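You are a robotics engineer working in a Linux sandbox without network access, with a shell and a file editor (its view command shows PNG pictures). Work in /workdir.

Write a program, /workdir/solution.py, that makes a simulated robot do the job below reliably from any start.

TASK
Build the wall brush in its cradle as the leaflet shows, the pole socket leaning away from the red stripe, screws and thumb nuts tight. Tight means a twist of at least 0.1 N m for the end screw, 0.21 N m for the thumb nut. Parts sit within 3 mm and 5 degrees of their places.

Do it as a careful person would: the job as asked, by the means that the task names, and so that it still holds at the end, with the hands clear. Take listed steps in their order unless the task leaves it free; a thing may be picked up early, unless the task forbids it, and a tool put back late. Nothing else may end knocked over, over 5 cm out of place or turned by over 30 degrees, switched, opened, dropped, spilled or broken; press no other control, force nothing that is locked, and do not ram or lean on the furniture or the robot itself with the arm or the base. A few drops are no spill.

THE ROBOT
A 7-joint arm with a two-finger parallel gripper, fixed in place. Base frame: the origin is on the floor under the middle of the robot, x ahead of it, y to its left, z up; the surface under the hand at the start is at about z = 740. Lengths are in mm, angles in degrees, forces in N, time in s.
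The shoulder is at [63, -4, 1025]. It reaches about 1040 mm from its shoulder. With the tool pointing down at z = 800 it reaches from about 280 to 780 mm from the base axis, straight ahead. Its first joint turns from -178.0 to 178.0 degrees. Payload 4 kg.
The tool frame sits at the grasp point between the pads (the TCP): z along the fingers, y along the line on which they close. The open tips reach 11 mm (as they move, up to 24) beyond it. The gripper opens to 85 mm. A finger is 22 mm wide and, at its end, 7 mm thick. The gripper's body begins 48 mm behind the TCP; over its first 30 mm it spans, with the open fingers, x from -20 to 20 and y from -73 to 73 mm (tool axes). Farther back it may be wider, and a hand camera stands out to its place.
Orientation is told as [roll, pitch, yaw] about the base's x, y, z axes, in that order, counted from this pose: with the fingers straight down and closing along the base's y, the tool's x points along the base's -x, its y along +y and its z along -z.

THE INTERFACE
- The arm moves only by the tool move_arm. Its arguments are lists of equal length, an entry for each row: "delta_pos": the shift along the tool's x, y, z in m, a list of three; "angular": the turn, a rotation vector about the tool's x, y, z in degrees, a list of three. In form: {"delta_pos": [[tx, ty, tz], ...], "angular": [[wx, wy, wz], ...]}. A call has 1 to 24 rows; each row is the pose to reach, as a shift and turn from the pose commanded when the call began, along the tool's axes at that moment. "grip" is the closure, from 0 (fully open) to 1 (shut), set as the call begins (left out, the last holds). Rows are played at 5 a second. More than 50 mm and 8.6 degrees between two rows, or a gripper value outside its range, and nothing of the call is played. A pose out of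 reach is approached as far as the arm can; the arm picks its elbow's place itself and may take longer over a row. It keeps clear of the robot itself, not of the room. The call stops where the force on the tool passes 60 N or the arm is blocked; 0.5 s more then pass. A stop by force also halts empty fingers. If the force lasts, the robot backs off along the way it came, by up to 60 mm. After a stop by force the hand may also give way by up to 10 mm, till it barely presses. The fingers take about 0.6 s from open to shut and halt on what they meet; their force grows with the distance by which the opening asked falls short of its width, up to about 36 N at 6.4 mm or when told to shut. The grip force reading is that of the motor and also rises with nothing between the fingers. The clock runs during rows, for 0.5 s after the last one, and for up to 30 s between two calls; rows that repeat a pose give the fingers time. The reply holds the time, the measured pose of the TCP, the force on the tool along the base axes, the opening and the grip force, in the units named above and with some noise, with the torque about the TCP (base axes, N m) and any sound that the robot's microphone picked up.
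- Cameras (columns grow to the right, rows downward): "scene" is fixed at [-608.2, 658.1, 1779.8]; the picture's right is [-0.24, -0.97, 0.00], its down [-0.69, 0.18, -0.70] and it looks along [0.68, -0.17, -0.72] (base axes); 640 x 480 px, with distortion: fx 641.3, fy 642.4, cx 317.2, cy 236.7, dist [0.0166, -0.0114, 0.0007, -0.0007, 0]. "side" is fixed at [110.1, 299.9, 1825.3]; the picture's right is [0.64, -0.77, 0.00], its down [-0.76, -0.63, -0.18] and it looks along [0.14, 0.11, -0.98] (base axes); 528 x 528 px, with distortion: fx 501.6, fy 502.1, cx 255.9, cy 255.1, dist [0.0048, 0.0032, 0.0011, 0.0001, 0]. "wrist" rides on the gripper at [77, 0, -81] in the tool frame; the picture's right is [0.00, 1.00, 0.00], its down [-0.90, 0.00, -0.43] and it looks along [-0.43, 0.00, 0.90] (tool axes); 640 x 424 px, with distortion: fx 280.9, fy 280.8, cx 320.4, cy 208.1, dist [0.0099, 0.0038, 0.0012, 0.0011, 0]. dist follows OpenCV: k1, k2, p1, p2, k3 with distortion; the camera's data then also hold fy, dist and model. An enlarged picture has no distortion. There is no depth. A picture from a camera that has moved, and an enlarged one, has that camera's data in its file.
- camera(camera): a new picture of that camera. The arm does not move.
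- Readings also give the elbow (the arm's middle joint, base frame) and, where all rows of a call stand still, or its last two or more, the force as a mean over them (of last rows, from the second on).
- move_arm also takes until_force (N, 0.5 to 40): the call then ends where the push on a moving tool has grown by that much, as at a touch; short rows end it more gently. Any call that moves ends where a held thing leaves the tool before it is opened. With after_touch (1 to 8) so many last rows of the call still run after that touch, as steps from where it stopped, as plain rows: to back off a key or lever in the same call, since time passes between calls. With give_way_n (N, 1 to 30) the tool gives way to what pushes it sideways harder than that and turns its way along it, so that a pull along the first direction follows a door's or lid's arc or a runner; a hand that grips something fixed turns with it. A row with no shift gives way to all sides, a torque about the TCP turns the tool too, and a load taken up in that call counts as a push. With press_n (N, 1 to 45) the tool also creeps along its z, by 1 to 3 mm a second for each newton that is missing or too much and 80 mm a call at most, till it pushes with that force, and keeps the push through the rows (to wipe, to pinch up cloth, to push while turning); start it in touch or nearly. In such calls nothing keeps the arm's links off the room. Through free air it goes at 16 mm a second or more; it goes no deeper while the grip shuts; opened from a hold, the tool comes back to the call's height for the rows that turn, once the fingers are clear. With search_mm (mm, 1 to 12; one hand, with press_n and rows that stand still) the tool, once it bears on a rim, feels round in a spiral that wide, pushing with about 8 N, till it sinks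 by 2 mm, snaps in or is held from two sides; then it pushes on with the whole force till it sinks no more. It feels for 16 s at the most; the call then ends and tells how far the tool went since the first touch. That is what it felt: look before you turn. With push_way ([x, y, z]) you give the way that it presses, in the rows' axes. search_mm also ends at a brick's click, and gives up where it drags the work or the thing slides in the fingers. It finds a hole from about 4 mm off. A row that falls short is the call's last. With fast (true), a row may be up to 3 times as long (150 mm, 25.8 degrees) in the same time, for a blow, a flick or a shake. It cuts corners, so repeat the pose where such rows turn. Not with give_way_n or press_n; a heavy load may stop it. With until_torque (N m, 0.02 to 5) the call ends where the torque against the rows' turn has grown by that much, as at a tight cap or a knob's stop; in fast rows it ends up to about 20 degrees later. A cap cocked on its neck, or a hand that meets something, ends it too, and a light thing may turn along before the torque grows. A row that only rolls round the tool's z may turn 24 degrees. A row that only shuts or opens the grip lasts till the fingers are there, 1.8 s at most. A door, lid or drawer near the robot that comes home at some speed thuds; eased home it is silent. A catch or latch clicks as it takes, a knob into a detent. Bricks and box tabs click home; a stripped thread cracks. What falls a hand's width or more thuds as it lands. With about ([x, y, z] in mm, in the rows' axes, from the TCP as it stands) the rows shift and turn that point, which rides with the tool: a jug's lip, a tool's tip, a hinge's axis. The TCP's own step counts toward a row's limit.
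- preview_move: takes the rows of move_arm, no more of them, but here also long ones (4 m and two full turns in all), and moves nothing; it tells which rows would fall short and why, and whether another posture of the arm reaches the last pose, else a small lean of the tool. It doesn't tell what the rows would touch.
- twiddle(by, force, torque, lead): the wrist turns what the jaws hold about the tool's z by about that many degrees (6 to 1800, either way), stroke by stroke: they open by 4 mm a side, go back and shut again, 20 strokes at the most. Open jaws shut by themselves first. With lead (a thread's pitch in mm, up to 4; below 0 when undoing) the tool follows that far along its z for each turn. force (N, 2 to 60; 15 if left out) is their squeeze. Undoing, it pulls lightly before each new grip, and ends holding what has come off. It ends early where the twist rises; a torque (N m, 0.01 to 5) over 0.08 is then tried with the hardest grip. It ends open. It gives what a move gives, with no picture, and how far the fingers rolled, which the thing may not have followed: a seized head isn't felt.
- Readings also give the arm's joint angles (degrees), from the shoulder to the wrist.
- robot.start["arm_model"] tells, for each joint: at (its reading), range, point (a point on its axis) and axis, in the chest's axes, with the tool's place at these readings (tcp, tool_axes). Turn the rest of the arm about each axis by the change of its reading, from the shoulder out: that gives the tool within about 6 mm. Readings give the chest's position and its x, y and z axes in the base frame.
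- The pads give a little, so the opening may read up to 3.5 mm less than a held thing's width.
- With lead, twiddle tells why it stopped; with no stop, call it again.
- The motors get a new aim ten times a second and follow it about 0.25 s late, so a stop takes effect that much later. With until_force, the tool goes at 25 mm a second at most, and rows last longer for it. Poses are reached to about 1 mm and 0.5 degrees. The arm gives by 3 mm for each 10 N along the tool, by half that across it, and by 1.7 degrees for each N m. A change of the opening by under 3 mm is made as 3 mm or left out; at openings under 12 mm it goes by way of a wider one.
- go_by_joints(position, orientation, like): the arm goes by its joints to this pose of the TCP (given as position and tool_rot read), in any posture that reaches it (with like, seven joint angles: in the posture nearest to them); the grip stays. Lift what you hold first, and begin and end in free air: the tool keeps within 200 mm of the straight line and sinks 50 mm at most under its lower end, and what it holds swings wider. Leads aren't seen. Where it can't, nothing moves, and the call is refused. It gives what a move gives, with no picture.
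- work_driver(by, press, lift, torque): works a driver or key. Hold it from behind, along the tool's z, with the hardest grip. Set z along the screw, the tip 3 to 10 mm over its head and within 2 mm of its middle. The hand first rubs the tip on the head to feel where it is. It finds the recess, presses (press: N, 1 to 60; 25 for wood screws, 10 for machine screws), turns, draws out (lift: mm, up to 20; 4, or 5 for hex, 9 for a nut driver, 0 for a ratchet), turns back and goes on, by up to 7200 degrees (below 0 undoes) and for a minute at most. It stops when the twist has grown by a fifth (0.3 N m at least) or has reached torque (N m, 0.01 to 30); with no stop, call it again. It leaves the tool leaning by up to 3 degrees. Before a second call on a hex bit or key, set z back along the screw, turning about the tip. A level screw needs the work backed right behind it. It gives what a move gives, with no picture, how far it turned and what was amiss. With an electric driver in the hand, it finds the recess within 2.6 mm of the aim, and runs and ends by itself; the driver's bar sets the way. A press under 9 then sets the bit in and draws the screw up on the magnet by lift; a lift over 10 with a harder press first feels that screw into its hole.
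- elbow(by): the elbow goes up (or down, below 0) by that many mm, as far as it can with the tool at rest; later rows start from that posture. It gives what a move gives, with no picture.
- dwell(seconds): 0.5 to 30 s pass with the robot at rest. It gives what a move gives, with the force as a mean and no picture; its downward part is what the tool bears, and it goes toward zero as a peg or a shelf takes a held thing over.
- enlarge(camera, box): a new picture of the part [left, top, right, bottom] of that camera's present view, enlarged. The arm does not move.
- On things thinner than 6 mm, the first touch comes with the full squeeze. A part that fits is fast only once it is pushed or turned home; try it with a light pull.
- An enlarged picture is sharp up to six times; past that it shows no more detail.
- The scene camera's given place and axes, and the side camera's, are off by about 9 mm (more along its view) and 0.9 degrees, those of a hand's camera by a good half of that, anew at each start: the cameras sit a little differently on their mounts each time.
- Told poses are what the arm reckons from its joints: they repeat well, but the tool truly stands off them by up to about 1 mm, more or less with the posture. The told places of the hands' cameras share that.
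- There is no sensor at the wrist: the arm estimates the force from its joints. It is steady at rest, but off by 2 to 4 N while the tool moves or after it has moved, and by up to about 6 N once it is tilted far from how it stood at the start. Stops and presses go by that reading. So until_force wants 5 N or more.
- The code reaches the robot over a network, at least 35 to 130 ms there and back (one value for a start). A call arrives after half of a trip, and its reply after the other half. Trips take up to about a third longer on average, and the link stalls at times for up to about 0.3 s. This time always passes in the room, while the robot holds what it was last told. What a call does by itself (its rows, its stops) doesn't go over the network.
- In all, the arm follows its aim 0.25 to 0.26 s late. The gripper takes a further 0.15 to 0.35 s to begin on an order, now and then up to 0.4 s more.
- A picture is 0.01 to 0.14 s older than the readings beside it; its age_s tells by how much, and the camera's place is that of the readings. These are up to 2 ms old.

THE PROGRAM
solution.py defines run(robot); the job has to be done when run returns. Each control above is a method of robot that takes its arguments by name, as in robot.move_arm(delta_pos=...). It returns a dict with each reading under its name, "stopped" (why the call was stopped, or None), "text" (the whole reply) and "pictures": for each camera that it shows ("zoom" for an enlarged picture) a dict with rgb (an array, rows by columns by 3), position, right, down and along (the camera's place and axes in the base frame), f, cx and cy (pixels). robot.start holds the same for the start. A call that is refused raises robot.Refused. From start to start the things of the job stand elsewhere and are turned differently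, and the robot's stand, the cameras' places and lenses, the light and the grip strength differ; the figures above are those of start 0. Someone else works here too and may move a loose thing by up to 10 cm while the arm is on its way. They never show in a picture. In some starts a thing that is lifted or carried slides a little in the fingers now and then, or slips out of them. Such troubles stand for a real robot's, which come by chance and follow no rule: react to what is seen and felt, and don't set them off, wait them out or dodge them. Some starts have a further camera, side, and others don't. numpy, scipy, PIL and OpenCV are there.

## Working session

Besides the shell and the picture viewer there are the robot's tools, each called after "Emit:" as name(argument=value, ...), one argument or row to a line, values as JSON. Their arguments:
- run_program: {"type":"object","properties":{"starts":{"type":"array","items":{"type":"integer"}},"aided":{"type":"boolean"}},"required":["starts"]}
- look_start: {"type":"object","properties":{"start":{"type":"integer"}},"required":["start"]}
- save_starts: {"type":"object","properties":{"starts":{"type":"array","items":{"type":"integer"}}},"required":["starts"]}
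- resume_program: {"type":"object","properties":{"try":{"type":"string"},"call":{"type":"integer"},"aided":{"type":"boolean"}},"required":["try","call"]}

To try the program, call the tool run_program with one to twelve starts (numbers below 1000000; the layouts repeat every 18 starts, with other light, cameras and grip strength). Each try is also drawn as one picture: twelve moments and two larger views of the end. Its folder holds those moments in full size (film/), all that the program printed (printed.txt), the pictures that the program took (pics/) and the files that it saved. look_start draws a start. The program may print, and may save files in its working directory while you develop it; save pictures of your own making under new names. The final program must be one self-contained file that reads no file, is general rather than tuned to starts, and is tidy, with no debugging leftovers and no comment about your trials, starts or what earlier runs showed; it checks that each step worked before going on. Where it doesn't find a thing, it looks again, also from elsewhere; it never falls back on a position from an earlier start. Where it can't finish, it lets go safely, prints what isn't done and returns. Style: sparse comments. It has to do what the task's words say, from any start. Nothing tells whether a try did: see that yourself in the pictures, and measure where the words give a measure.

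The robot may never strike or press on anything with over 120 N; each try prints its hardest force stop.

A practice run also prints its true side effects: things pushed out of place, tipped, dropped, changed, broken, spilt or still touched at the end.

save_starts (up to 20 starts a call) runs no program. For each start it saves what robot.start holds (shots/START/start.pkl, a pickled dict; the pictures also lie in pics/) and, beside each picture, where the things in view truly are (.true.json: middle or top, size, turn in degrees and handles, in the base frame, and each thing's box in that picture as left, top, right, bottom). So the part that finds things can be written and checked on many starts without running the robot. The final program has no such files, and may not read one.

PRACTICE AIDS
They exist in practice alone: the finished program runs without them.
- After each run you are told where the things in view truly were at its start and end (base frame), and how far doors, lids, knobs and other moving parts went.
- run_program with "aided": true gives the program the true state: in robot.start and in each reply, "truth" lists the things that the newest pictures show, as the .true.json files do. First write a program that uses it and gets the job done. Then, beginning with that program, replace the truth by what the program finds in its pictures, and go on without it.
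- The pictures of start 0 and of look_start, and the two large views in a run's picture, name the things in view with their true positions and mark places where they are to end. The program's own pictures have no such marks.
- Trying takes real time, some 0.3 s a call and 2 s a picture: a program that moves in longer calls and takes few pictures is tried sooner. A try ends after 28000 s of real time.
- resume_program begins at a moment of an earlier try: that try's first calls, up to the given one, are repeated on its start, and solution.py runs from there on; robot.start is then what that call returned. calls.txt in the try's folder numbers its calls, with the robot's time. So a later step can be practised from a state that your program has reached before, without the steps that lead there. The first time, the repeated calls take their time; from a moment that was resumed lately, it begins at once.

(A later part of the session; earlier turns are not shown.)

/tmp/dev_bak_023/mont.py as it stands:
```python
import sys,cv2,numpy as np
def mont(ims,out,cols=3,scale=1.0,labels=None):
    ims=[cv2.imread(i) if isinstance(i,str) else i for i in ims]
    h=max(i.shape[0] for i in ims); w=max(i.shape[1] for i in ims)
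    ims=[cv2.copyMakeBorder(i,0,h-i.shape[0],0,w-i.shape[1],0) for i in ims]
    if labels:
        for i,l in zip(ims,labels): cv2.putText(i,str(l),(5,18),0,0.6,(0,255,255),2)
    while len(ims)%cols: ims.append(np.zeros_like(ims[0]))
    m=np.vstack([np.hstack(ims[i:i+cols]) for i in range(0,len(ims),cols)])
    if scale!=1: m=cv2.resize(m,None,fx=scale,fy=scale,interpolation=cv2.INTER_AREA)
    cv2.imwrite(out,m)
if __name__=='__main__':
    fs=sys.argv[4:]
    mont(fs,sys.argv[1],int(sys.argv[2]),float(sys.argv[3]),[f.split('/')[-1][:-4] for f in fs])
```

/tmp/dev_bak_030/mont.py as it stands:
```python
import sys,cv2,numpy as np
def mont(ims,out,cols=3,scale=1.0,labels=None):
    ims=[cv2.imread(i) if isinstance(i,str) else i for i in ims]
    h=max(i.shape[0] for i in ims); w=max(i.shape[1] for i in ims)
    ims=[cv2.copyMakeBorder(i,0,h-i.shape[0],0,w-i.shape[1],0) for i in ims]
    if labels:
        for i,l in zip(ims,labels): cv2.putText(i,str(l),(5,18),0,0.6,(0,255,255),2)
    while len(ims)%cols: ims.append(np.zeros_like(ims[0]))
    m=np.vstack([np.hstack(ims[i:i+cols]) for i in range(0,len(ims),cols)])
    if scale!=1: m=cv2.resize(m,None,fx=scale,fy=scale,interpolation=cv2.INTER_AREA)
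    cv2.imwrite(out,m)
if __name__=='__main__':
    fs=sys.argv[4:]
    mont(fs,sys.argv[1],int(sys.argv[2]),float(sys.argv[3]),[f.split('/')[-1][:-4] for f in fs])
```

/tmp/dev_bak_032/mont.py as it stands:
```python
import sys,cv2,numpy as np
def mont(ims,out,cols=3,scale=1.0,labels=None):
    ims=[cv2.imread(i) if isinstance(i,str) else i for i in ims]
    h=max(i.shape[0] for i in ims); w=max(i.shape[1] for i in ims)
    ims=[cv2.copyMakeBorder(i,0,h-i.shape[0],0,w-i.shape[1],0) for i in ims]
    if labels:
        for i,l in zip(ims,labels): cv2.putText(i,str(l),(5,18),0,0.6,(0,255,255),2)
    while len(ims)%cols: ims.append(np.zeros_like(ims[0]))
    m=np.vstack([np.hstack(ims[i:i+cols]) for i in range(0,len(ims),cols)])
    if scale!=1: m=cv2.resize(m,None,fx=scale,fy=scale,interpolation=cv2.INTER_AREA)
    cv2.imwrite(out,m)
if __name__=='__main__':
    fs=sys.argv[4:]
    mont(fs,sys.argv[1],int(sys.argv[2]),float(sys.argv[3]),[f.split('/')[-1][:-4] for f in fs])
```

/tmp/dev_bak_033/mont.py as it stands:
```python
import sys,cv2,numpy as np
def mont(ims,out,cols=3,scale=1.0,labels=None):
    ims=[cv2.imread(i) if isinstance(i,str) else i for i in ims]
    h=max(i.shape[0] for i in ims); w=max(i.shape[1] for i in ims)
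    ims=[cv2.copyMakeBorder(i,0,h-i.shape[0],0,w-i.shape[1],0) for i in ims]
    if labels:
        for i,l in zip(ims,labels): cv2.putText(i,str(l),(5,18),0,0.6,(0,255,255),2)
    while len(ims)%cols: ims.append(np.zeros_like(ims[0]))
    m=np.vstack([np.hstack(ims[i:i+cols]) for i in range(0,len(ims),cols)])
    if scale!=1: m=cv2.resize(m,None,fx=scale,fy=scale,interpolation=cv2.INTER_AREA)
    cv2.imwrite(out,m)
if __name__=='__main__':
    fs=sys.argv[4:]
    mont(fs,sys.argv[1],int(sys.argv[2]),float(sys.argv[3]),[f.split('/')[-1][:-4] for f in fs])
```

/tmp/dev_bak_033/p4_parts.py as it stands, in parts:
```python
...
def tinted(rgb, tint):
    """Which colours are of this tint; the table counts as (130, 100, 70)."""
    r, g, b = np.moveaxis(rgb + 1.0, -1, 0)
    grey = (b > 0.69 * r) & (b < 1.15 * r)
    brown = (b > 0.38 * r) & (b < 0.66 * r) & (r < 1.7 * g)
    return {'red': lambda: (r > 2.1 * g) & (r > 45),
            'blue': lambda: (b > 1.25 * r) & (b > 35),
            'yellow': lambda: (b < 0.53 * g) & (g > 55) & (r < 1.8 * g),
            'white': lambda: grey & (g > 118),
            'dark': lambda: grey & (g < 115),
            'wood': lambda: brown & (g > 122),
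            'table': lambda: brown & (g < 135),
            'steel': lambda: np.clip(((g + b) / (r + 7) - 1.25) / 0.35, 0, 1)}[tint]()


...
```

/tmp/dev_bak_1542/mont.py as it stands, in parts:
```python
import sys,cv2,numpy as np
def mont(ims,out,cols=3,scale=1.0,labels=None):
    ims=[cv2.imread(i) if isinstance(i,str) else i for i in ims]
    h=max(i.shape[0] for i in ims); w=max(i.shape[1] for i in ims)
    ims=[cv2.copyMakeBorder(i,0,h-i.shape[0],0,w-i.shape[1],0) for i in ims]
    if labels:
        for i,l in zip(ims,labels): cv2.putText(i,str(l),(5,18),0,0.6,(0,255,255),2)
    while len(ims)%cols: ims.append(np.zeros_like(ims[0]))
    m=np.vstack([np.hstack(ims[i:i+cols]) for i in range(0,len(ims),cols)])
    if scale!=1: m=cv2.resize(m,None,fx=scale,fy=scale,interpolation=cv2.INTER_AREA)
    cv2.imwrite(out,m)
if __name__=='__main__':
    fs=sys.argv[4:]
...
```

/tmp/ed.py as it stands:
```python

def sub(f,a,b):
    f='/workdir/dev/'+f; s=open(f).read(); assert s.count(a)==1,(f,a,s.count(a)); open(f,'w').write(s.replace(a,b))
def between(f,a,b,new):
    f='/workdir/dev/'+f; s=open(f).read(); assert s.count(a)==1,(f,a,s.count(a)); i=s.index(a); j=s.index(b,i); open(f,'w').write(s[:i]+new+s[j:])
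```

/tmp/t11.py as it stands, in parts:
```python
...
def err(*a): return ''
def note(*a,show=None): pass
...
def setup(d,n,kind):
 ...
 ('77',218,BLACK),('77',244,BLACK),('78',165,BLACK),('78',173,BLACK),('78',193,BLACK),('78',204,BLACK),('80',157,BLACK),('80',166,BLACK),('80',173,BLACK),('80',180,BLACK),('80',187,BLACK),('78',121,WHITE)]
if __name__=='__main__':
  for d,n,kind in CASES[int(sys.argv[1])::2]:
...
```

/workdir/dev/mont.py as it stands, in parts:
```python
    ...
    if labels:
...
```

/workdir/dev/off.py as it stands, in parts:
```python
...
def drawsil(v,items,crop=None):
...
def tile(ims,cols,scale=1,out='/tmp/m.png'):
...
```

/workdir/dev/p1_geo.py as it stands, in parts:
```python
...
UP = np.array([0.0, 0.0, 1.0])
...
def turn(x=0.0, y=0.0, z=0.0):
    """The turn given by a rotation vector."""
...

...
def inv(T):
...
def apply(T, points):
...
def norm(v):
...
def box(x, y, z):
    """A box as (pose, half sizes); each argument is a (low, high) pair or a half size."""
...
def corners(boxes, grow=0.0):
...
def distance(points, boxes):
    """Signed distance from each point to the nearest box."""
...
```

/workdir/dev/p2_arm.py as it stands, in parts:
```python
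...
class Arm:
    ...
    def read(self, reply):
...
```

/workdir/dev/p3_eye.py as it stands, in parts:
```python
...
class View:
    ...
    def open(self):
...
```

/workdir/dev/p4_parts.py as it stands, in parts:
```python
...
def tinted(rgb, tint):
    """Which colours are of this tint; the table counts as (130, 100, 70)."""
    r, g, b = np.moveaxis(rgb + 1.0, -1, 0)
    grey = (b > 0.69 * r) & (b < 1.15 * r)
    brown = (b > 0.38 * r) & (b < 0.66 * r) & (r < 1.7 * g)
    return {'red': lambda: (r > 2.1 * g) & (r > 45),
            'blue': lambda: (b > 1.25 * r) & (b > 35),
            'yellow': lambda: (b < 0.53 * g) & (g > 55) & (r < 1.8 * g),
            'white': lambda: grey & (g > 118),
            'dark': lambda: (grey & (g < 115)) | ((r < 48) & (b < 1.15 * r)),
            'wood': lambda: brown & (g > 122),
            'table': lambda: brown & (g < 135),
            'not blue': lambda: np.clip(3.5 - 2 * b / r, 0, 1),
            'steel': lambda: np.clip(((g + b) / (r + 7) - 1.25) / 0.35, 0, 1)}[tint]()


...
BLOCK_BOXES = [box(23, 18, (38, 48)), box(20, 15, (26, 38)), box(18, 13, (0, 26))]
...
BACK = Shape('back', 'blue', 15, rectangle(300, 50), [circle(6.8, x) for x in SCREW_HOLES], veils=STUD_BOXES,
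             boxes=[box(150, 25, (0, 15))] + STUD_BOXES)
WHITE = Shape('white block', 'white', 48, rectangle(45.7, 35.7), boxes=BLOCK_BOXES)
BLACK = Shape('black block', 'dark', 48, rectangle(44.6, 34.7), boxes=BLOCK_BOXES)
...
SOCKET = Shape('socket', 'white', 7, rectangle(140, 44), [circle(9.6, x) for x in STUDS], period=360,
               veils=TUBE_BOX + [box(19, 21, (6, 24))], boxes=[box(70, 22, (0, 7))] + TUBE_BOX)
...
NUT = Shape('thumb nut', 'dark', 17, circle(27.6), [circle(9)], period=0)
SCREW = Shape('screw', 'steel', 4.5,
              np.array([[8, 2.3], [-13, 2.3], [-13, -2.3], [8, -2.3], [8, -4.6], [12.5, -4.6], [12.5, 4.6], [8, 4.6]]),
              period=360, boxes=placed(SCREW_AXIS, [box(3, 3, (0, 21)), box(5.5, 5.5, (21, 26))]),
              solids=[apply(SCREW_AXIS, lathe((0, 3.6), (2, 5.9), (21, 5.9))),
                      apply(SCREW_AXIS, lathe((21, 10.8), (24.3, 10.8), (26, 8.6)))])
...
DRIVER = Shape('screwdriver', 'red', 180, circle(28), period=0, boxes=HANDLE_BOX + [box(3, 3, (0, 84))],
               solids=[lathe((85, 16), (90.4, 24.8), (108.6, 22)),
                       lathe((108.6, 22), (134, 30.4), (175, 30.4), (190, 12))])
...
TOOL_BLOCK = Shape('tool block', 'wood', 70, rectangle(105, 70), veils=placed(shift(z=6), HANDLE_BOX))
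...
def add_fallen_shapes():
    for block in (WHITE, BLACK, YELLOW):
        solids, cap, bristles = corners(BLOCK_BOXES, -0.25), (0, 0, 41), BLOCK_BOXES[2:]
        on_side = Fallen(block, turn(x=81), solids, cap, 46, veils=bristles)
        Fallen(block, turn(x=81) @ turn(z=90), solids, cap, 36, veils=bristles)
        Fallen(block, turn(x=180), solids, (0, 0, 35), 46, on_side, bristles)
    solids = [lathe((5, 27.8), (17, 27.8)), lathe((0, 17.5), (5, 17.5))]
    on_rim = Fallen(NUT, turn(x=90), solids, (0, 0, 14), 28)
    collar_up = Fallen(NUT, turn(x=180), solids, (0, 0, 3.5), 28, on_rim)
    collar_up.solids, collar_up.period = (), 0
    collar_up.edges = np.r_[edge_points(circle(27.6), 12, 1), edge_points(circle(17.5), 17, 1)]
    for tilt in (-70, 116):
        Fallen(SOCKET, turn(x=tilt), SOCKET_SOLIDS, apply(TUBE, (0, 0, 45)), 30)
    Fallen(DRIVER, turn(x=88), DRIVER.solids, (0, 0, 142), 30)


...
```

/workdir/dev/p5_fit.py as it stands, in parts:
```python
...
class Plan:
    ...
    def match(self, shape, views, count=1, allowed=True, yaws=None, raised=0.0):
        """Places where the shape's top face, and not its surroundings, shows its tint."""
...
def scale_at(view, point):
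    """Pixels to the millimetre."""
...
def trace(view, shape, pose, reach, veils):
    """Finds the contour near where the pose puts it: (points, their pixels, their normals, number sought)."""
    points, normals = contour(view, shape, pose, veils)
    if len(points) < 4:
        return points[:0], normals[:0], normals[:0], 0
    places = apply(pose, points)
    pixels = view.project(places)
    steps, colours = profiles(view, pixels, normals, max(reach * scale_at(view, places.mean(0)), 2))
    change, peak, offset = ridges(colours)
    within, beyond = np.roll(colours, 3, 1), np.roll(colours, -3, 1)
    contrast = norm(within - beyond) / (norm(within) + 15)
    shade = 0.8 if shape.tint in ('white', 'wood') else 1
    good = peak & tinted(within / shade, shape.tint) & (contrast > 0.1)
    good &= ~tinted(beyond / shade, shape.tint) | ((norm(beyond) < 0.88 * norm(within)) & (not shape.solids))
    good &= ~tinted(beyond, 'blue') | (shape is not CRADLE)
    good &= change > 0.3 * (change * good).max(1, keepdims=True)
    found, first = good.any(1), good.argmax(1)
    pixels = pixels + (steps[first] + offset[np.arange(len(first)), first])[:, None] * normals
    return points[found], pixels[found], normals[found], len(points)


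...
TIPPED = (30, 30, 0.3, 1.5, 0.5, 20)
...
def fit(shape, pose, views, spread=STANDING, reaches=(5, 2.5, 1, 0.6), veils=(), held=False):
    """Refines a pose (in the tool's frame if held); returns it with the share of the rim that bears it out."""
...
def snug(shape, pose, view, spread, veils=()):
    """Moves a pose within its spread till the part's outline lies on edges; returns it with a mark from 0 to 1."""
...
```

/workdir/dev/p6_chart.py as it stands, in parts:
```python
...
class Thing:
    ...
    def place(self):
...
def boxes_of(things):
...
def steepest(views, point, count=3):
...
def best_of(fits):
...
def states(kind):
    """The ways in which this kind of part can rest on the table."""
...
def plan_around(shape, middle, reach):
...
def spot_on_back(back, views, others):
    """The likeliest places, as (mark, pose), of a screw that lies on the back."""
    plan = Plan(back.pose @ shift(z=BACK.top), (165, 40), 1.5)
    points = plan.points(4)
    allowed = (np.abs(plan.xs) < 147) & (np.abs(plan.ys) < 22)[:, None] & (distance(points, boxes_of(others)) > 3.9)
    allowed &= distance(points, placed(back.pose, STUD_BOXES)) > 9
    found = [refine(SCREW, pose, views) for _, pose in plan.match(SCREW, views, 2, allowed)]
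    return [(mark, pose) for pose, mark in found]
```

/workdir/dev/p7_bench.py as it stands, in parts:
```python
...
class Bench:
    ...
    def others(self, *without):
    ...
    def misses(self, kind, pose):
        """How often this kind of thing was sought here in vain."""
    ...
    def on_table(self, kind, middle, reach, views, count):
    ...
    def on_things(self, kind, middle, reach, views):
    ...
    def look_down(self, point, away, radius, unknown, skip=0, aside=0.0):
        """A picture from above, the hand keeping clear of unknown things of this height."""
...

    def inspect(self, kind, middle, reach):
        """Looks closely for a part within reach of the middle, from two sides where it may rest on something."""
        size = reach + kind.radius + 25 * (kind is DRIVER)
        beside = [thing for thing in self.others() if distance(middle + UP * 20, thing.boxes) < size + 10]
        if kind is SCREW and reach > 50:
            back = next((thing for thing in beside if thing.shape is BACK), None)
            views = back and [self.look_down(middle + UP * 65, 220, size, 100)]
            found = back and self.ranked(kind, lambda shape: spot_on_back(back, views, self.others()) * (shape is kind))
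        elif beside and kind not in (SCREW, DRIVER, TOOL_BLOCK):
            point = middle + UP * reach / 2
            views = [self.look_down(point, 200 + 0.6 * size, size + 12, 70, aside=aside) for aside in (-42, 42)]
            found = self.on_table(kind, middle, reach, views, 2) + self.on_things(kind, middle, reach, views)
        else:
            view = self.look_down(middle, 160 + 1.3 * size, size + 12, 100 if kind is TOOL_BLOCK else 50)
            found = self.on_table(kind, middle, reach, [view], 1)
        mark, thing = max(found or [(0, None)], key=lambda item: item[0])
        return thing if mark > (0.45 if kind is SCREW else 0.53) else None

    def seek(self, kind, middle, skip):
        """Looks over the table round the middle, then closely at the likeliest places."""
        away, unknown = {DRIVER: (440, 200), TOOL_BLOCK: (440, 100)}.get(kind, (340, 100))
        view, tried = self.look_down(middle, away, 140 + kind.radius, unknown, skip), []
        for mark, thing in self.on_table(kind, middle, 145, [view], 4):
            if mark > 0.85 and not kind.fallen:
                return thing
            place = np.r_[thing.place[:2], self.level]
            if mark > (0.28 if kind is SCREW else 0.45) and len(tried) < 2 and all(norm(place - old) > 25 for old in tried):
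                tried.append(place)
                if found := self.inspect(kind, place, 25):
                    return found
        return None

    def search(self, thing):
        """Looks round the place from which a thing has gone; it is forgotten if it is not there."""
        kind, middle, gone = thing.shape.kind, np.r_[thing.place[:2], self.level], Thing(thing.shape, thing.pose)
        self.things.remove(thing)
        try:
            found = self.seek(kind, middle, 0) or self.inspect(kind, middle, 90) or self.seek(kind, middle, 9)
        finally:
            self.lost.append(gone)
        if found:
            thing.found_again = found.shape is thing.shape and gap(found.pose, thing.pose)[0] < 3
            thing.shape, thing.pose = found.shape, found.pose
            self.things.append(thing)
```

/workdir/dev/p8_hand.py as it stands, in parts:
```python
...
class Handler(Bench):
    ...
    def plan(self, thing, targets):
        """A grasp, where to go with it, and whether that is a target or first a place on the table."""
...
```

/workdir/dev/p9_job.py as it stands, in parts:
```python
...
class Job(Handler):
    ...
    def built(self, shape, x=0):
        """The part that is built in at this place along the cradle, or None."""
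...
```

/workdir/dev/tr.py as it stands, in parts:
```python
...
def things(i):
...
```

View /tmp/m.png

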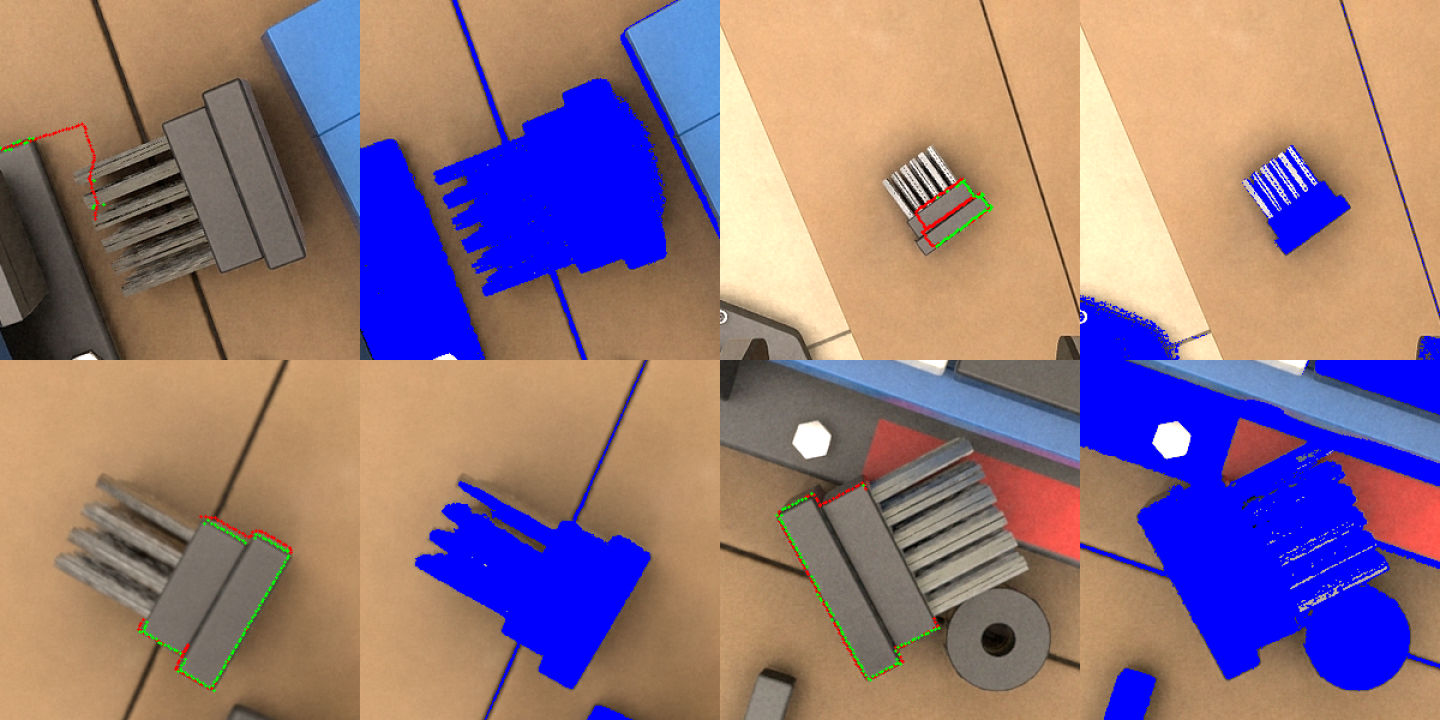

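```bash
cd /workdir; cat > /tmp/e3.py <<'E'
exec(open('/tmp/ed.py').read())
sub('p4_parts.py',"""'dark': lambda: (grey & (g < 115)) | ((r < 48) & (b < 1.15 * r)),""","""'dark': lambda: grey & (g < 115),""")
sub('p5_fit.py',"""    good = peak & tinted(within / shade, shape.tint) & (contrast > 0.1)
""","""    unlit = (shape.tint == 'dark') & bool(shape.solids) & (within.max(-1) < 48)
    good = peak & (tinted(within / shade, shape.tint) | unlit) & (contrast > 0.1)
""")
sub('p4_parts.py',"corners(BLOCK_BOXES, -0.25), (0","corners(BLOCK_BOXES, -0.6 if block is BLACK else -0.25), (0")
E
python3 /tmp/e3.py; cat > /tmp/t14.py <<'E'
exec(open('/tmp/t11.py').read().split("if __name__")[0])
old=refine
def new(shape,pose,views,veils=(),spread=None):
    if not isinstance(shape,Fallen) or not shape.solids: return old(shape,pose,views,veils,spread)
    views = steepest(views, apply(pose, [0, 0, shape.top]))
    if not views: return pose,0.
    starts=[snug(shape,pose@turn(z=a),views[0],(7,7,0,0,0,15),veils)[0] for a in range(0,360,90)]
    return best_of(fit(shape,s,views,spread or TIPPED,(4,2.5,1,0.6),veils) for s in starts)
def flt(shape,pose,views,veils=(),spread=None):
    if not isinstance(shape,Fallen) or not shape.solids: return old(shape,pose,views,veils,spread)
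    views = steepest(views, apply(pose, [0, 0, shape.top]))
    if not views: return pose,0.
    return best_of(fit(shape,pose@turn(z=a),views,spread or TIPPED,r,veils) for a in range(0,360,90) for r in ((9,7,5,2.5,1,.6),(4,3,2,1,.6)))
C=[('032_start64',173,WHITE,(222,704),1)]+[('033_start77',n,BLACK,(278,554),2) for n in (204,206,210,222,224,230,232,234,247,249)]+[('033_start87',n,BLACK,(431,551),1) for n in (120,123,126)]+[('033_start87',n,BLACK,(100,567),1) for n in (189,191,193,195)]+[('032_start71',662,NUT,(404,111),1),('033_start74',461,NUT,(646,542),1),('033_start74',355,SOCKET,(563,454),1),('033_start77',152,WHITE,(253,568),0),('033_start76',116,BLACK,(316,677),0)]
for d,n,kind,xy,k in C[int(sys.argv[1])::2]:
    job=setup(d,n,kind); V=views(d,job,n,1); mid=np.r_[xy,job.level]; out=[]
    for refine in (old,new,flt):
        t=time.time(); L=job.on_table(kind,mid,25,V,1)
        good=[m for m,x in L if states(kind).index(x.shape)==k and norm(x.place[:2]-xy)<4]; bad=[m for m,x in L if not(states(kind).index(x.shape)==k and norm(x.place[:2]-xy)<4)]
        out.append(f'{max(good+[0]):.2f}/{max(bad+[0]):.2f} {time.time()-t:.1f}s')
    print(d[-2:],n,kind.name[:5],out,flush=True)
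E
(OMP_NUM_THREADS=1 python3 /tmp/t14.py 0 > /tmp/o0 2>&1 & OMP_NUM_THREADS=1 python3 /tmp/t14.py 1 > /tmp/o1 2>&1; wait); cat /tmp/o0 /tmp/o1 | sort | cut -c1-220
```

```text
64 173 white ['0.79/0.59 1.3s', '0.79/0.64 6.7s', '0.79/0.59 2.2s']
71 662 thumb ['0.77/0.42 1.3s', '0.78/0.42 5.5s', '0.77/0.42 1.5s']
74 355 socke ['0.75/0.71 2.3s', '0.75/0.60 9.2s', '0.75/0.72 3.3s']
74 461 thumb ['0.74/0.41 0.7s', '0.73/0.41 4.1s', '0.74/0.41 1.7s']
76 116 black ['1.01/0.73 2.6s', '1.01/0.72 12.2s', '1.01/0.73 3.9s']
77 152 white ['1.02/0.89 2.0s', '1.02/0.89 11.3s', '1.02/0.89 2.2s']
77 204 black ['0.55/0.57 1.3s', '0.64/0.57 5.9s', '0.55/0.57 1.5s']
77 206 black ['0.61/0.54 1.3s', '0.73/0.54 5.7s', '0.68/0.54 1.8s']
77 210 black ['0.00/0.48 1.1s', '0.66/0.49 6.5s', '0.00/0.48 1.8s']
77 222 black ['0.00/0.71 1.1s', '0.00/0.72 5.9s', '0.00/0.71 1.8s']
77 224 black ['0.57/0.60 1.1s', '0.57/0.62 6.2s', '0.59/0.60 1.3s']
77 230 black ['0.00/0.36 1.4s', '0.00/0.34 5.6s', '0.00/0.36 1.0s']
77 232 black ['0.59/0.51 1.1s', '0.61/0.51 5.0s', '0.59/0.55 1.9s']
77 234 black ['0.72/0.52 0.8s', '0.74/0.55 5.5s', '0.74/0.56 1.8s']
77 247 black ['0.00/0.66 1.2s', '0.64/0.65 5.9s', '0.62/0.67 1.3s']
77 249 black ['0.71/0.53 1.1s', '0.71/0.55 5.4s', '0.71/0.53 1.5s']
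87 120 black ['0.57/0.64 1.0s', '0.77/0.64 5.7s', '0.76/0.64 2.0s']
87 123 black ['0.77/0.49 1.1s', '0.76/0.58 5.5s', '0.77/0.49 2.1s']
87 126 black ['0.63/0.54 1.4s', '0.64/0.54 6.0s', '0.63/0.54 1.9s']
87 189 black ['0.75/0.64 1.4s', '0.72/0.57 7.5s', '0.75/0.64 2.7s']
87 191 black ['0.70/0.52 1.1s', '0.48/0.54 6.0s', '0.70/0.52 2.4s']
87 193 black ['0.46/0.58 1.2s', '0.50/0.58 8.5s', '0.47/0.58 2.6s']
87 195 black ['0.68/0.53 1.4s', '0.71/0.54 7.6s', '0.72/0.53 2.3s']
```

```bash
cd /workdir; cat > /tmp/t15.py <<'E'
exec(open('/tmp/t14.py').read().split("C=[")[0])
def both(shape,pose,views,veils=(),spread=None):
    return best_of([old(shape,pose,views,veils,spread),new(shape,pose,views,veils,spread)])
C=[('033_start77',n,BLACK,(278,554),2) for n in ((204,206),(222,224),(224,),(230,),(232,234),(247,249))]+[('033_start87',n,BLACK,(100,567),1) for n in ((191,193),(193,195),(193,))]+[('033_start87',(120,123),BLACK,(431,551),1),('033_start74',(353,355),SOCKET,(563,454),1),('033_start77',(150,152),WHITE,(253,568),0)]
ims=[]
for d,ns,kind,xy,k in C[int(sys.argv[1])::2]:
    job=setup(d,ns[0],kind); V=[views(d,job,n,1)[0] for n in ns]; mid=np.r_[xy,job.level]; out=[]
    for i,sh in enumerate(states(kind)):
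        sc,p0=plan_around(sh,mid,25).match(sh,V,1)[0]; r=[f(sh,p0,V,boxes_of(job.others())) for f in (old,new)]
        out.append(f"{'*'*(i==k)}{sc:.2f}:{r[0][1]:.2f},{r[1][1]:.2f}")
        if i==k and len(ns)==1: ims.append(drawsil(V[0],[(sh,r[1][0],(0,255,0))],60))
    print(d[-2:],ns,kind.name[:5],out,flush=True)
if ims: tile(ims,3,1,f'/tmp/m{sys.argv[1]}.png')
E
(OMP_NUM_THREADS=1 python3 /tmp/t15.py 0 > /tmp/o0 2>&1 & OMP_NUM_THREADS=1 python3 /tmp/t15.py 1 > /tmp/o1 2>&1; wait); cat /tmp/o0 /tmp/o1 | sort | cut -c1-220; python3 dev/mont.py /tmp/m.png 2 0.8 /tmp/m0.png /tmp/m1.png
```

```text
74 (353, 355) socke ['0.44:0.05,0.05', '*0.70:0.69,0.69', '0.67:0.49,0.44']
77 (150, 152) white ['*0.88:0.86,0.86', '0.82:0.53,0.50', '0.70:0.43,0.43', '0.89:0.63,0.63']
77 (204, 206) black ['0.63:0.30,0.30', '0.58:0.32,0.32', '*0.70:0.56,0.55', '0.68:0.12,0.23']
77 (222, 224) black ['0.59:0.31,0.31', '0.56:0.30,0.32', '*0.67:0.50,0.38', '0.67:0.32,0.39']
77 (224,) black ['0.58:0.28,0.28', '0.56:0.57,0.50', '*0.65:0.49,0.50', '0.66:0.54,0.57']
77 (230,) black ['0.10:0.34,0.34', '0.21:0.25,0.48', '*0.23:0.38,0.39', '0.21:0.51,0.39']
77 (232, 234) black ['0.60:0.28,0.28', '0.57:0.27,0.39', '*0.67:0.45,0.46', '0.68:0.15,0.26']
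77 (247, 249) black ['0.60:0.15,0.15', '0.55:0.26,0.26', '*0.66:0.53,0.50', '0.66:0.12,0.26']
87 (120, 123) black ['0.57:0.12,0.12', '*0.64:0.90,0.90', '0.52:0.46,0.47', '0.69:0.21,0.34']
87 (191, 193) black ['0.54:0.20,0.20', '*0.56:0.58,0.38', '0.52:0.39,0.40', '0.56:0.21,0.34']
87 (193, 195) black ['0.53:0.23,0.23', '*0.58:0.61,0.46', '0.53:0.38,0.33', '0.57:0.17,0.31']
87 (193,) black ['0.53:0.48,0.48', '*0.56:0.37,0.43', '0.52:0.31,0.34', '0.57:0.38,0.45']
```

View /tmp/m.png

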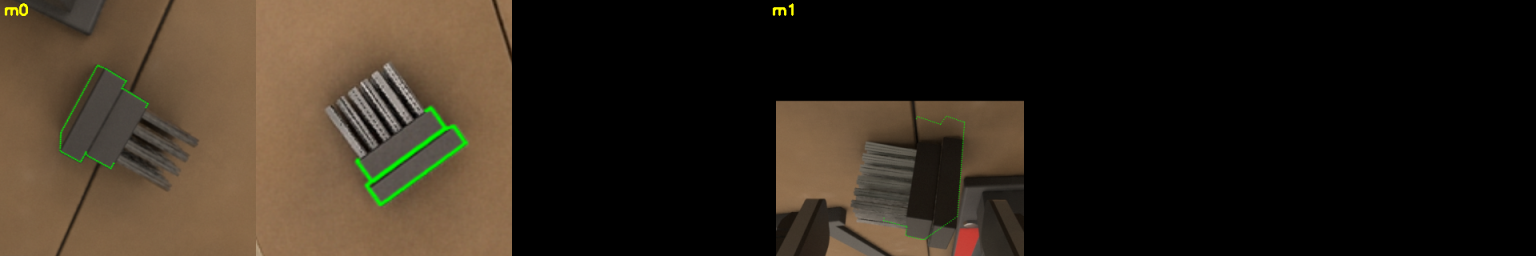

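```bash
cd /workdir; cat > /tmp/e4.py <<'E'
exec(open('/tmp/ed.py').read())
sub('p4_parts.py',"""        solids, cap, bristles = corners(BLOCK_BOXES, -0.6 if block is BLACK else -0.25), (0, 0, 41), BLOCK_BOXES[2:]
""","""        cap, bristles = (0, 0, 41), BLOCK_BOXES[2:]
        solids = corners([BLOCK_BOXES[0], box(20, 15, (25.6, 41)), box(18, 13, (0, 29))], -0.25 - 0.3 * (block is BLACK))
""")
between('p7_bench.py','    def inspect(','    def seek(','''    def inspect(self, kind, middle, reach):
        """Looks from two sides for a part within reach of the middle, on the table or resting on other things."""
        size = reach + kind.radius + 25 * (kind is DRIVER)
        if kind in (SCREW, DRIVER, TOOL_BLOCK):
            view = self.look_down(middle, 160 + 1.3 * size, size + 12, 100 if kind is TOOL_BLOCK else 50)
            found = self.on_table(kind, middle, reach, [view], 1)
        else:
            point = middle + UP * reach / 2
            views = [self.look_down(point, 200 + 0.6 * size, size + 12, 70, aside=aside) for aside in (-42, 42)]
            found = self.on_table(kind, middle, reach, views, 2) + self.on_things(kind, middle, reach, views)
        mark, thing = max(found or [(0, None)], key=lambda item: item[0])
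        return thing if mark > (0.45 if kind is SCREW else 0.53) else None

    def screw_on_back(self, middle):
        for back in self.others():
            if back.shape is BACK and distance(middle + UP * 60, back.boxes) < 70:
                point = apply(back.pose, [np.clip(apply(inv(back.pose), middle)[0], -90, 90), 0, BACK.top])
                for mark, pose in spot_on_back(back, [self.look_down(point, 220, 85, 100)], self.others()):
                    note('on back', mark, pose[:3, 3], err(SCREW, pose), show=(self.eye.last, SCREW, pose))  #dev
                    if mark > 0.5 + 0.1 * self.misses(SCREW, pose):
                        return Thing(SCREW, pose)
        return None

''')
sub('p7_bench.py',"""            found = self.seek(kind, middle, 0) or self.inspect(kind, middle, 90) or self.seek(kind, middle, 9)
""","""            found = (self.seek(kind, middle, 0)
                     or (self.screw_on_back(middle) if kind is SCREW else self.inspect(kind, middle, 90))
                     or self.seek(kind, middle, 9))
""")
sub('p6_chart.py',"""    found = [refine(SCREW, pose, views) for _, pose in plan.match(SCREW, views, 2, allowed)]
    return [(mark, pose) for pose, mark in found]
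""","""    return [refine(SCREW, pose, views)[::-1] for _, pose in plan.match(SCREW, views, 2, allowed)]
""")
E
python3 /tmp/e4.py; (OMP_NUM_THREADS=1 python3 /tmp/t15.py 0 > /tmp/o0 2>&1 & OMP_NUM_THREADS=1 python3 /tmp/t15.py 1 > /tmp/o1 2>&1; wait); cat /tmp/o0 /tmp/o1 | sort | cut -c1-220
cat > /tmp/t16.py <<'E'
exec(open('/tmp/t11.py').read().split("if __name__")[0])
for d,n in (('73',347),('73',405),('89',327),('75',301),('75',312),('75',326),('75',463),('81',245),('81',254),('81',261)):
    d='033_start'+d; job=setup(d,n,SCREW); back=job.built(BACK)
    print(d,n,[[(round(float(m),2),apply(inv(back.pose),p[:3,3])[:2].round().tolist(),round(scale_at(v,p[:3,3]),1)) for m,p in spot_on_back(back,[v],job.others())] for v in views(d,job,n,2)])
E
python3 /tmp/t16.py
```

```text
74 (353, 355) socke ['0.44:0.05,0.05', '*0.70:0.69,0.69', '0.67:0.49,0.44']
77 (150, 152) white ['*0.88:0.86,0.86', '0.82:0.54,0.58', '0.70:0.49,0.60', '0.89:0.63,0.63']
77 (204, 206) black ['0.63:0.30,0.30', '0.58:0.29,0.48', '*0.70:0.76,0.74', '0.68:0.14,0.23']
77 (222, 224) black ['0.59:0.31,0.31', '0.56:0.51,0.49', '*0.68:0.67,0.68', '0.67:0.33,0.40']
77 (224,) black ['0.58:0.28,0.28', '0.56:0.63,0.54', '*0.67:0.54,0.52', '0.65:0.52,0.55']
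77 (230,) black ['0.10:0.34,0.34', '0.20:0.41,0.51', '*0.23:0.39,0.41', '0.20:0.50,0.39']
77 (232, 234) black ['0.60:0.28,0.28', '0.56:0.28,0.36', '*0.67:0.69,0.71', '0.67:0.09,0.23']
77 (247, 249) black ['0.60:0.15,0.15', '0.55:0.28,0.28', '*0.66:0.52,0.60', '0.66:0.11,0.28']
87 (120, 123) black ['0.57:0.12,0.12', '*0.63:0.85,0.85', '0.51:0.53,0.54', '0.69:0.22,0.30']
87 (191, 193) black ['0.54:0.20,0.20', '*0.56:0.75,0.77', '0.52:0.56,0.57', '0.56:0.19,0.28']
87 (193, 195) black ['0.53:0.23,0.23', '*0.58:0.76,0.78', '0.53:0.54,0.56', '0.57:0.17,0.32']
87 (193,) black ['0.53:0.48,0.48', '*0.56:0.69,0.73', '0.52:0.59,0.59', '0.57:0.40,0.43']
033_start73 347 [[(0.88, [-137.0, -3.0], np.float64(2.6)), (0.65, [-51.0, -0.0], np.float64(2.5))], [(0.33, [-61.0, 3.0], np.float64(2.8)), (0.19, [-137.0, -3.0], np.float64(2.8))]]
033_start73 405 [[(0.83, [131.0, 27.0], np.float64(2.6)), (0.42, [59.0, 5.0], np.float64(2.7))], [(0.51, [47.0, 6.0], np.float64(2.7)), (0.0, [145.0, 22.0], np.float64(2.5))]]
033_start89 327 [[(0.56, [142.0, 5.0], np.float64(2.8)), (0.0, [-114.0, -8.0], np.float64(2.2))], [(0.34, [143.0, 6.0], np.float64(2.8)), (-0.0, [99.0, 13.0], np.float64(2.7))]]
033_start75 301 [[(0.34, [-77.0, 26.0], np.float64(2.7)), (0.0, [-40.0, -1.0], np.float64(2.7))], [(0.34, [-62.0, 2.0], np.float64(2.7)), (0.0, [-28.0, 22.0], np.float64(2.8))]]
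033_start75 312 [[(0.0, [68.0, -1.0], np.float64(2.8)), (0.24, [-139.0, 20.0], np.float64(2.4))], [(0.37, [47.0, 4.0], np.float64(2.8)), (0.36, [-62.0, 1.0], np.float64(2.6))]]
033_start75 326 [[(0.21, [136.0, -19.0], np.float64(3.2)), (0.14, [132.0, 7.0], np.float64(3.3))], [(0.0, [-67.0, -2.0], np.float64(2.8)), (0.03, [77.0, -16.0], np.float64(2.8))]]
033_start75 463 [[(0.29, [-133.0, -1.0], np.float64(2.5)), (0.0, [-69.0, 21.0], np.float64(2.6))], [(0.35, [-62.0, 3.0], np.float64(2.7)), (0.54, [-130.0, -5.0], np.float64(2.5))]]
033_start81 245 [[(0.25, [-44.0, 1.0], np.float64(3.0)), (0.86, [50.0, 28.0], np.float64(2.8))], [(0.77, [65.0, 26.0], np.float64(2.6)), (0.14, [-31.0, 25.0], np.float64(2.8))]]
033_start81 254 [[(0.06, [-127.0, 2.0], np.float64(3.1)), (0.0, [52.0, 19.0], np.float64(2.7))], [(0.34, [-62.0, 5.0], np.float64(2.8)), (0.0, [-113.0, 22.0], np.float64(2.9))]]
033_start81 261 [[(0.0, [-60.0, 22.0], np.float64(2.9)), (0.02, [-108.0, 2.0], np.float64(3.0))], [(0.0, [117.0, -20.0], np.float64(2.3)), (0.0, [144.0, -21.0], np.float64(2.3))]]
```

```bash
cd /workdir; awk '$1>=242 && $1<=360' runs/033_start84/notes.txt | sed -E 's/array//g; s/ +/ /g' | cut -c1-150 | grep -v "recovering\| hold back 0.[012]" | head -40
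```

```text
242 DROP back [-24.1 -1.1 112. ] 9
242 TROUBLE the back it slipped from the fingers 
245 recognise [(0.64, 0, ([284., 458.])), (0.18, 0, ([261., 473.])), (0.17, 0, ([249., 443.])), (0.17, 0, ([564., 245.]))]
245 == done recovery 439.20 62
245 plan back (4, 16, ([12. , 0. , 22.9, 0. , 0. , 0. ]))
251 sight back 0.00 [0. 0. 0. 0. 0. 0.] [true [ 25.3 -121.4 0.5] y-23 t162]
254 recognise [(0.83, 0, ([308., 343.])), (0.76, 0, ([296., 358.])), (0.65, 0, ([282., 379.])), (0.57, 0, ([326., 305.]))]
254 plan back None
254 TROUBLE the back the back cannot be reached 
257 recognise [(0.82, 0, ([309., 328.])), (0.81, 0, ([288., 356.])), (0.79, 0, ([326., 325.])), (0.71, 0, ([274., 375.]))]
257 == done recovery 466.50 70
257 plan back (0, 16, ([ 0. , 0. , 22.9, 0. , 0. , 0. ]))
259 sight back 0.53 [ 8.1 0.2 -0. -0. 0. 0. ] [true [5.1 2.9 0.5] y0 t162]
259 plan back (0, 16, ([ 0. , 0. , 22.9, 0. , 0. , 0. ]))
261 sight back 0.53 [ 24.2 -9.5 6.2 -18.4 10.7 -1.1] [true [ 18.3 -21.5 -4.5] y3 t162]
261 plan back (9, 16, ([ 0. , 0. , 22.9, 0. , 0. , 180. ]))
266 sight back 0.53 [ 5.3 3.6 -0. -0. 0. 2.4] [true [ 23.9 -23.7 -2.4] y1 t162]
266 plan back (12, 16, ([-12. , 0. , 22.9, 0. , 0. , 180. ]))
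268 sight back 0.54 [-1.2 -1. 0. -0. -0. -0.8] [true [ 22.5 -23.4 -2.9] y1 t162]
276 pick back 50.40 19.80 [-0.2 0.2 11.8] [ 1.2 3.5 -1.9 -0.5 0.2 -0.1]
278 TROUBLE the back the back is not seen in the fingers 
294 == done recovery 525.00 74
294 plan back (0, 16, ([ 0. , 0. , 22.9, 0. , 0. , 0. ]))
302 sight back 0.54 [-9.7 2.8 0. -0. -0. -0.1] [true [-21.6 -11.7 -5.6] y-0 t180]
302 plan back (0, 16, ([ 0. , 0. , 22.9, 0. , 0. , 0. ]))
304 sight back 0.55 [ 1.9 -0.4 0. 0. -0. 0. ] [true [-23.5 -11.9 -5.6] y-0 t180]
308 pick back 49.70 19.30 [-1.1 0.6 2.7] [-0.2 -0.2 -1. 0.2 -0.2 -0.3]
310 hold back 0.49 [ 0. 4.7 -0.3 -0.1 -0.6 -0.2] 0.55 [-1.1 -2.6 7.4 -1.3 -9.7 3.5] [true [-22.8 -13.2 -6.2] y0 t180]
313 hold back 0.48 [ -0. 0.4 -12.3 -0.2 0.2 -0.2] 0.90 [ 0.2 0.4 -8.5 -6.4 -1.6 0.4] [true [-22.3 14.2 1.8] y0 t177]
316 lower back stopped in row 3: the force on [0.3 1.7 1.6] [ 0.5 0.8 11.7 0.3 0.4 0.1]
317 feel clock: 578.5 | position: [432.6, 360.6, 835.2] | tool_rot: [ None 50.3, 37.3, 11.9, 97.1, -14.9, 40.1, 103.7] | elbow: [228.1, 193.1, 1359.0]
319 hold back 0.84 [-0. -0. 0.5 0. 0.3 -0.1] 0.88 [ 0. 0. 0.3 0.2 0.6 -0. ] [true [-23.4 13. -1.5] y-1 t174]
321 lower back stopped in row 4: the force on [-2.2 0.4 1.7] [-0.2 0.5 11.9 -0.1 0.2 0. ]
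322 feel clock: 599.8 | position: [424.9, 358.2, 835.3] | tool_rot: [ None 49.2, 36.7, 9.5, 98.0, -12.4, 39.8, 102.2] | elbow: [229.0, 187.1, 1361.9] 
324 hold back 0.78 [ 0. -0.1 0.1 0. 0.1 -0. ] 0.73 [ 0. -0.1 0.1 0.1 0.2 0. ] [true [-23.2 12.9 -1.7] y-0 t174]
324 TROUBLE the back the back did not go home 
328 hold back 0.73 [ 0. 0.2 -0.6 -0.1 -0.1 -0.1] 0.65 [-0. 0.6 -1.7 -1.7 1.1 0.5] [true [-22.1 -15.5 -1.7] y0 t174]
330 lower back stopped in row 10: the force o [-0.9 2.3 3. ] [-0.4 0.1 1.3 -0.3 0.2 0. ]
332 == done recovery 616.10 77
332 plan back (0, 16, ([ 0. , 0. , 22.9, 0. , 0. , 0. ]))
```

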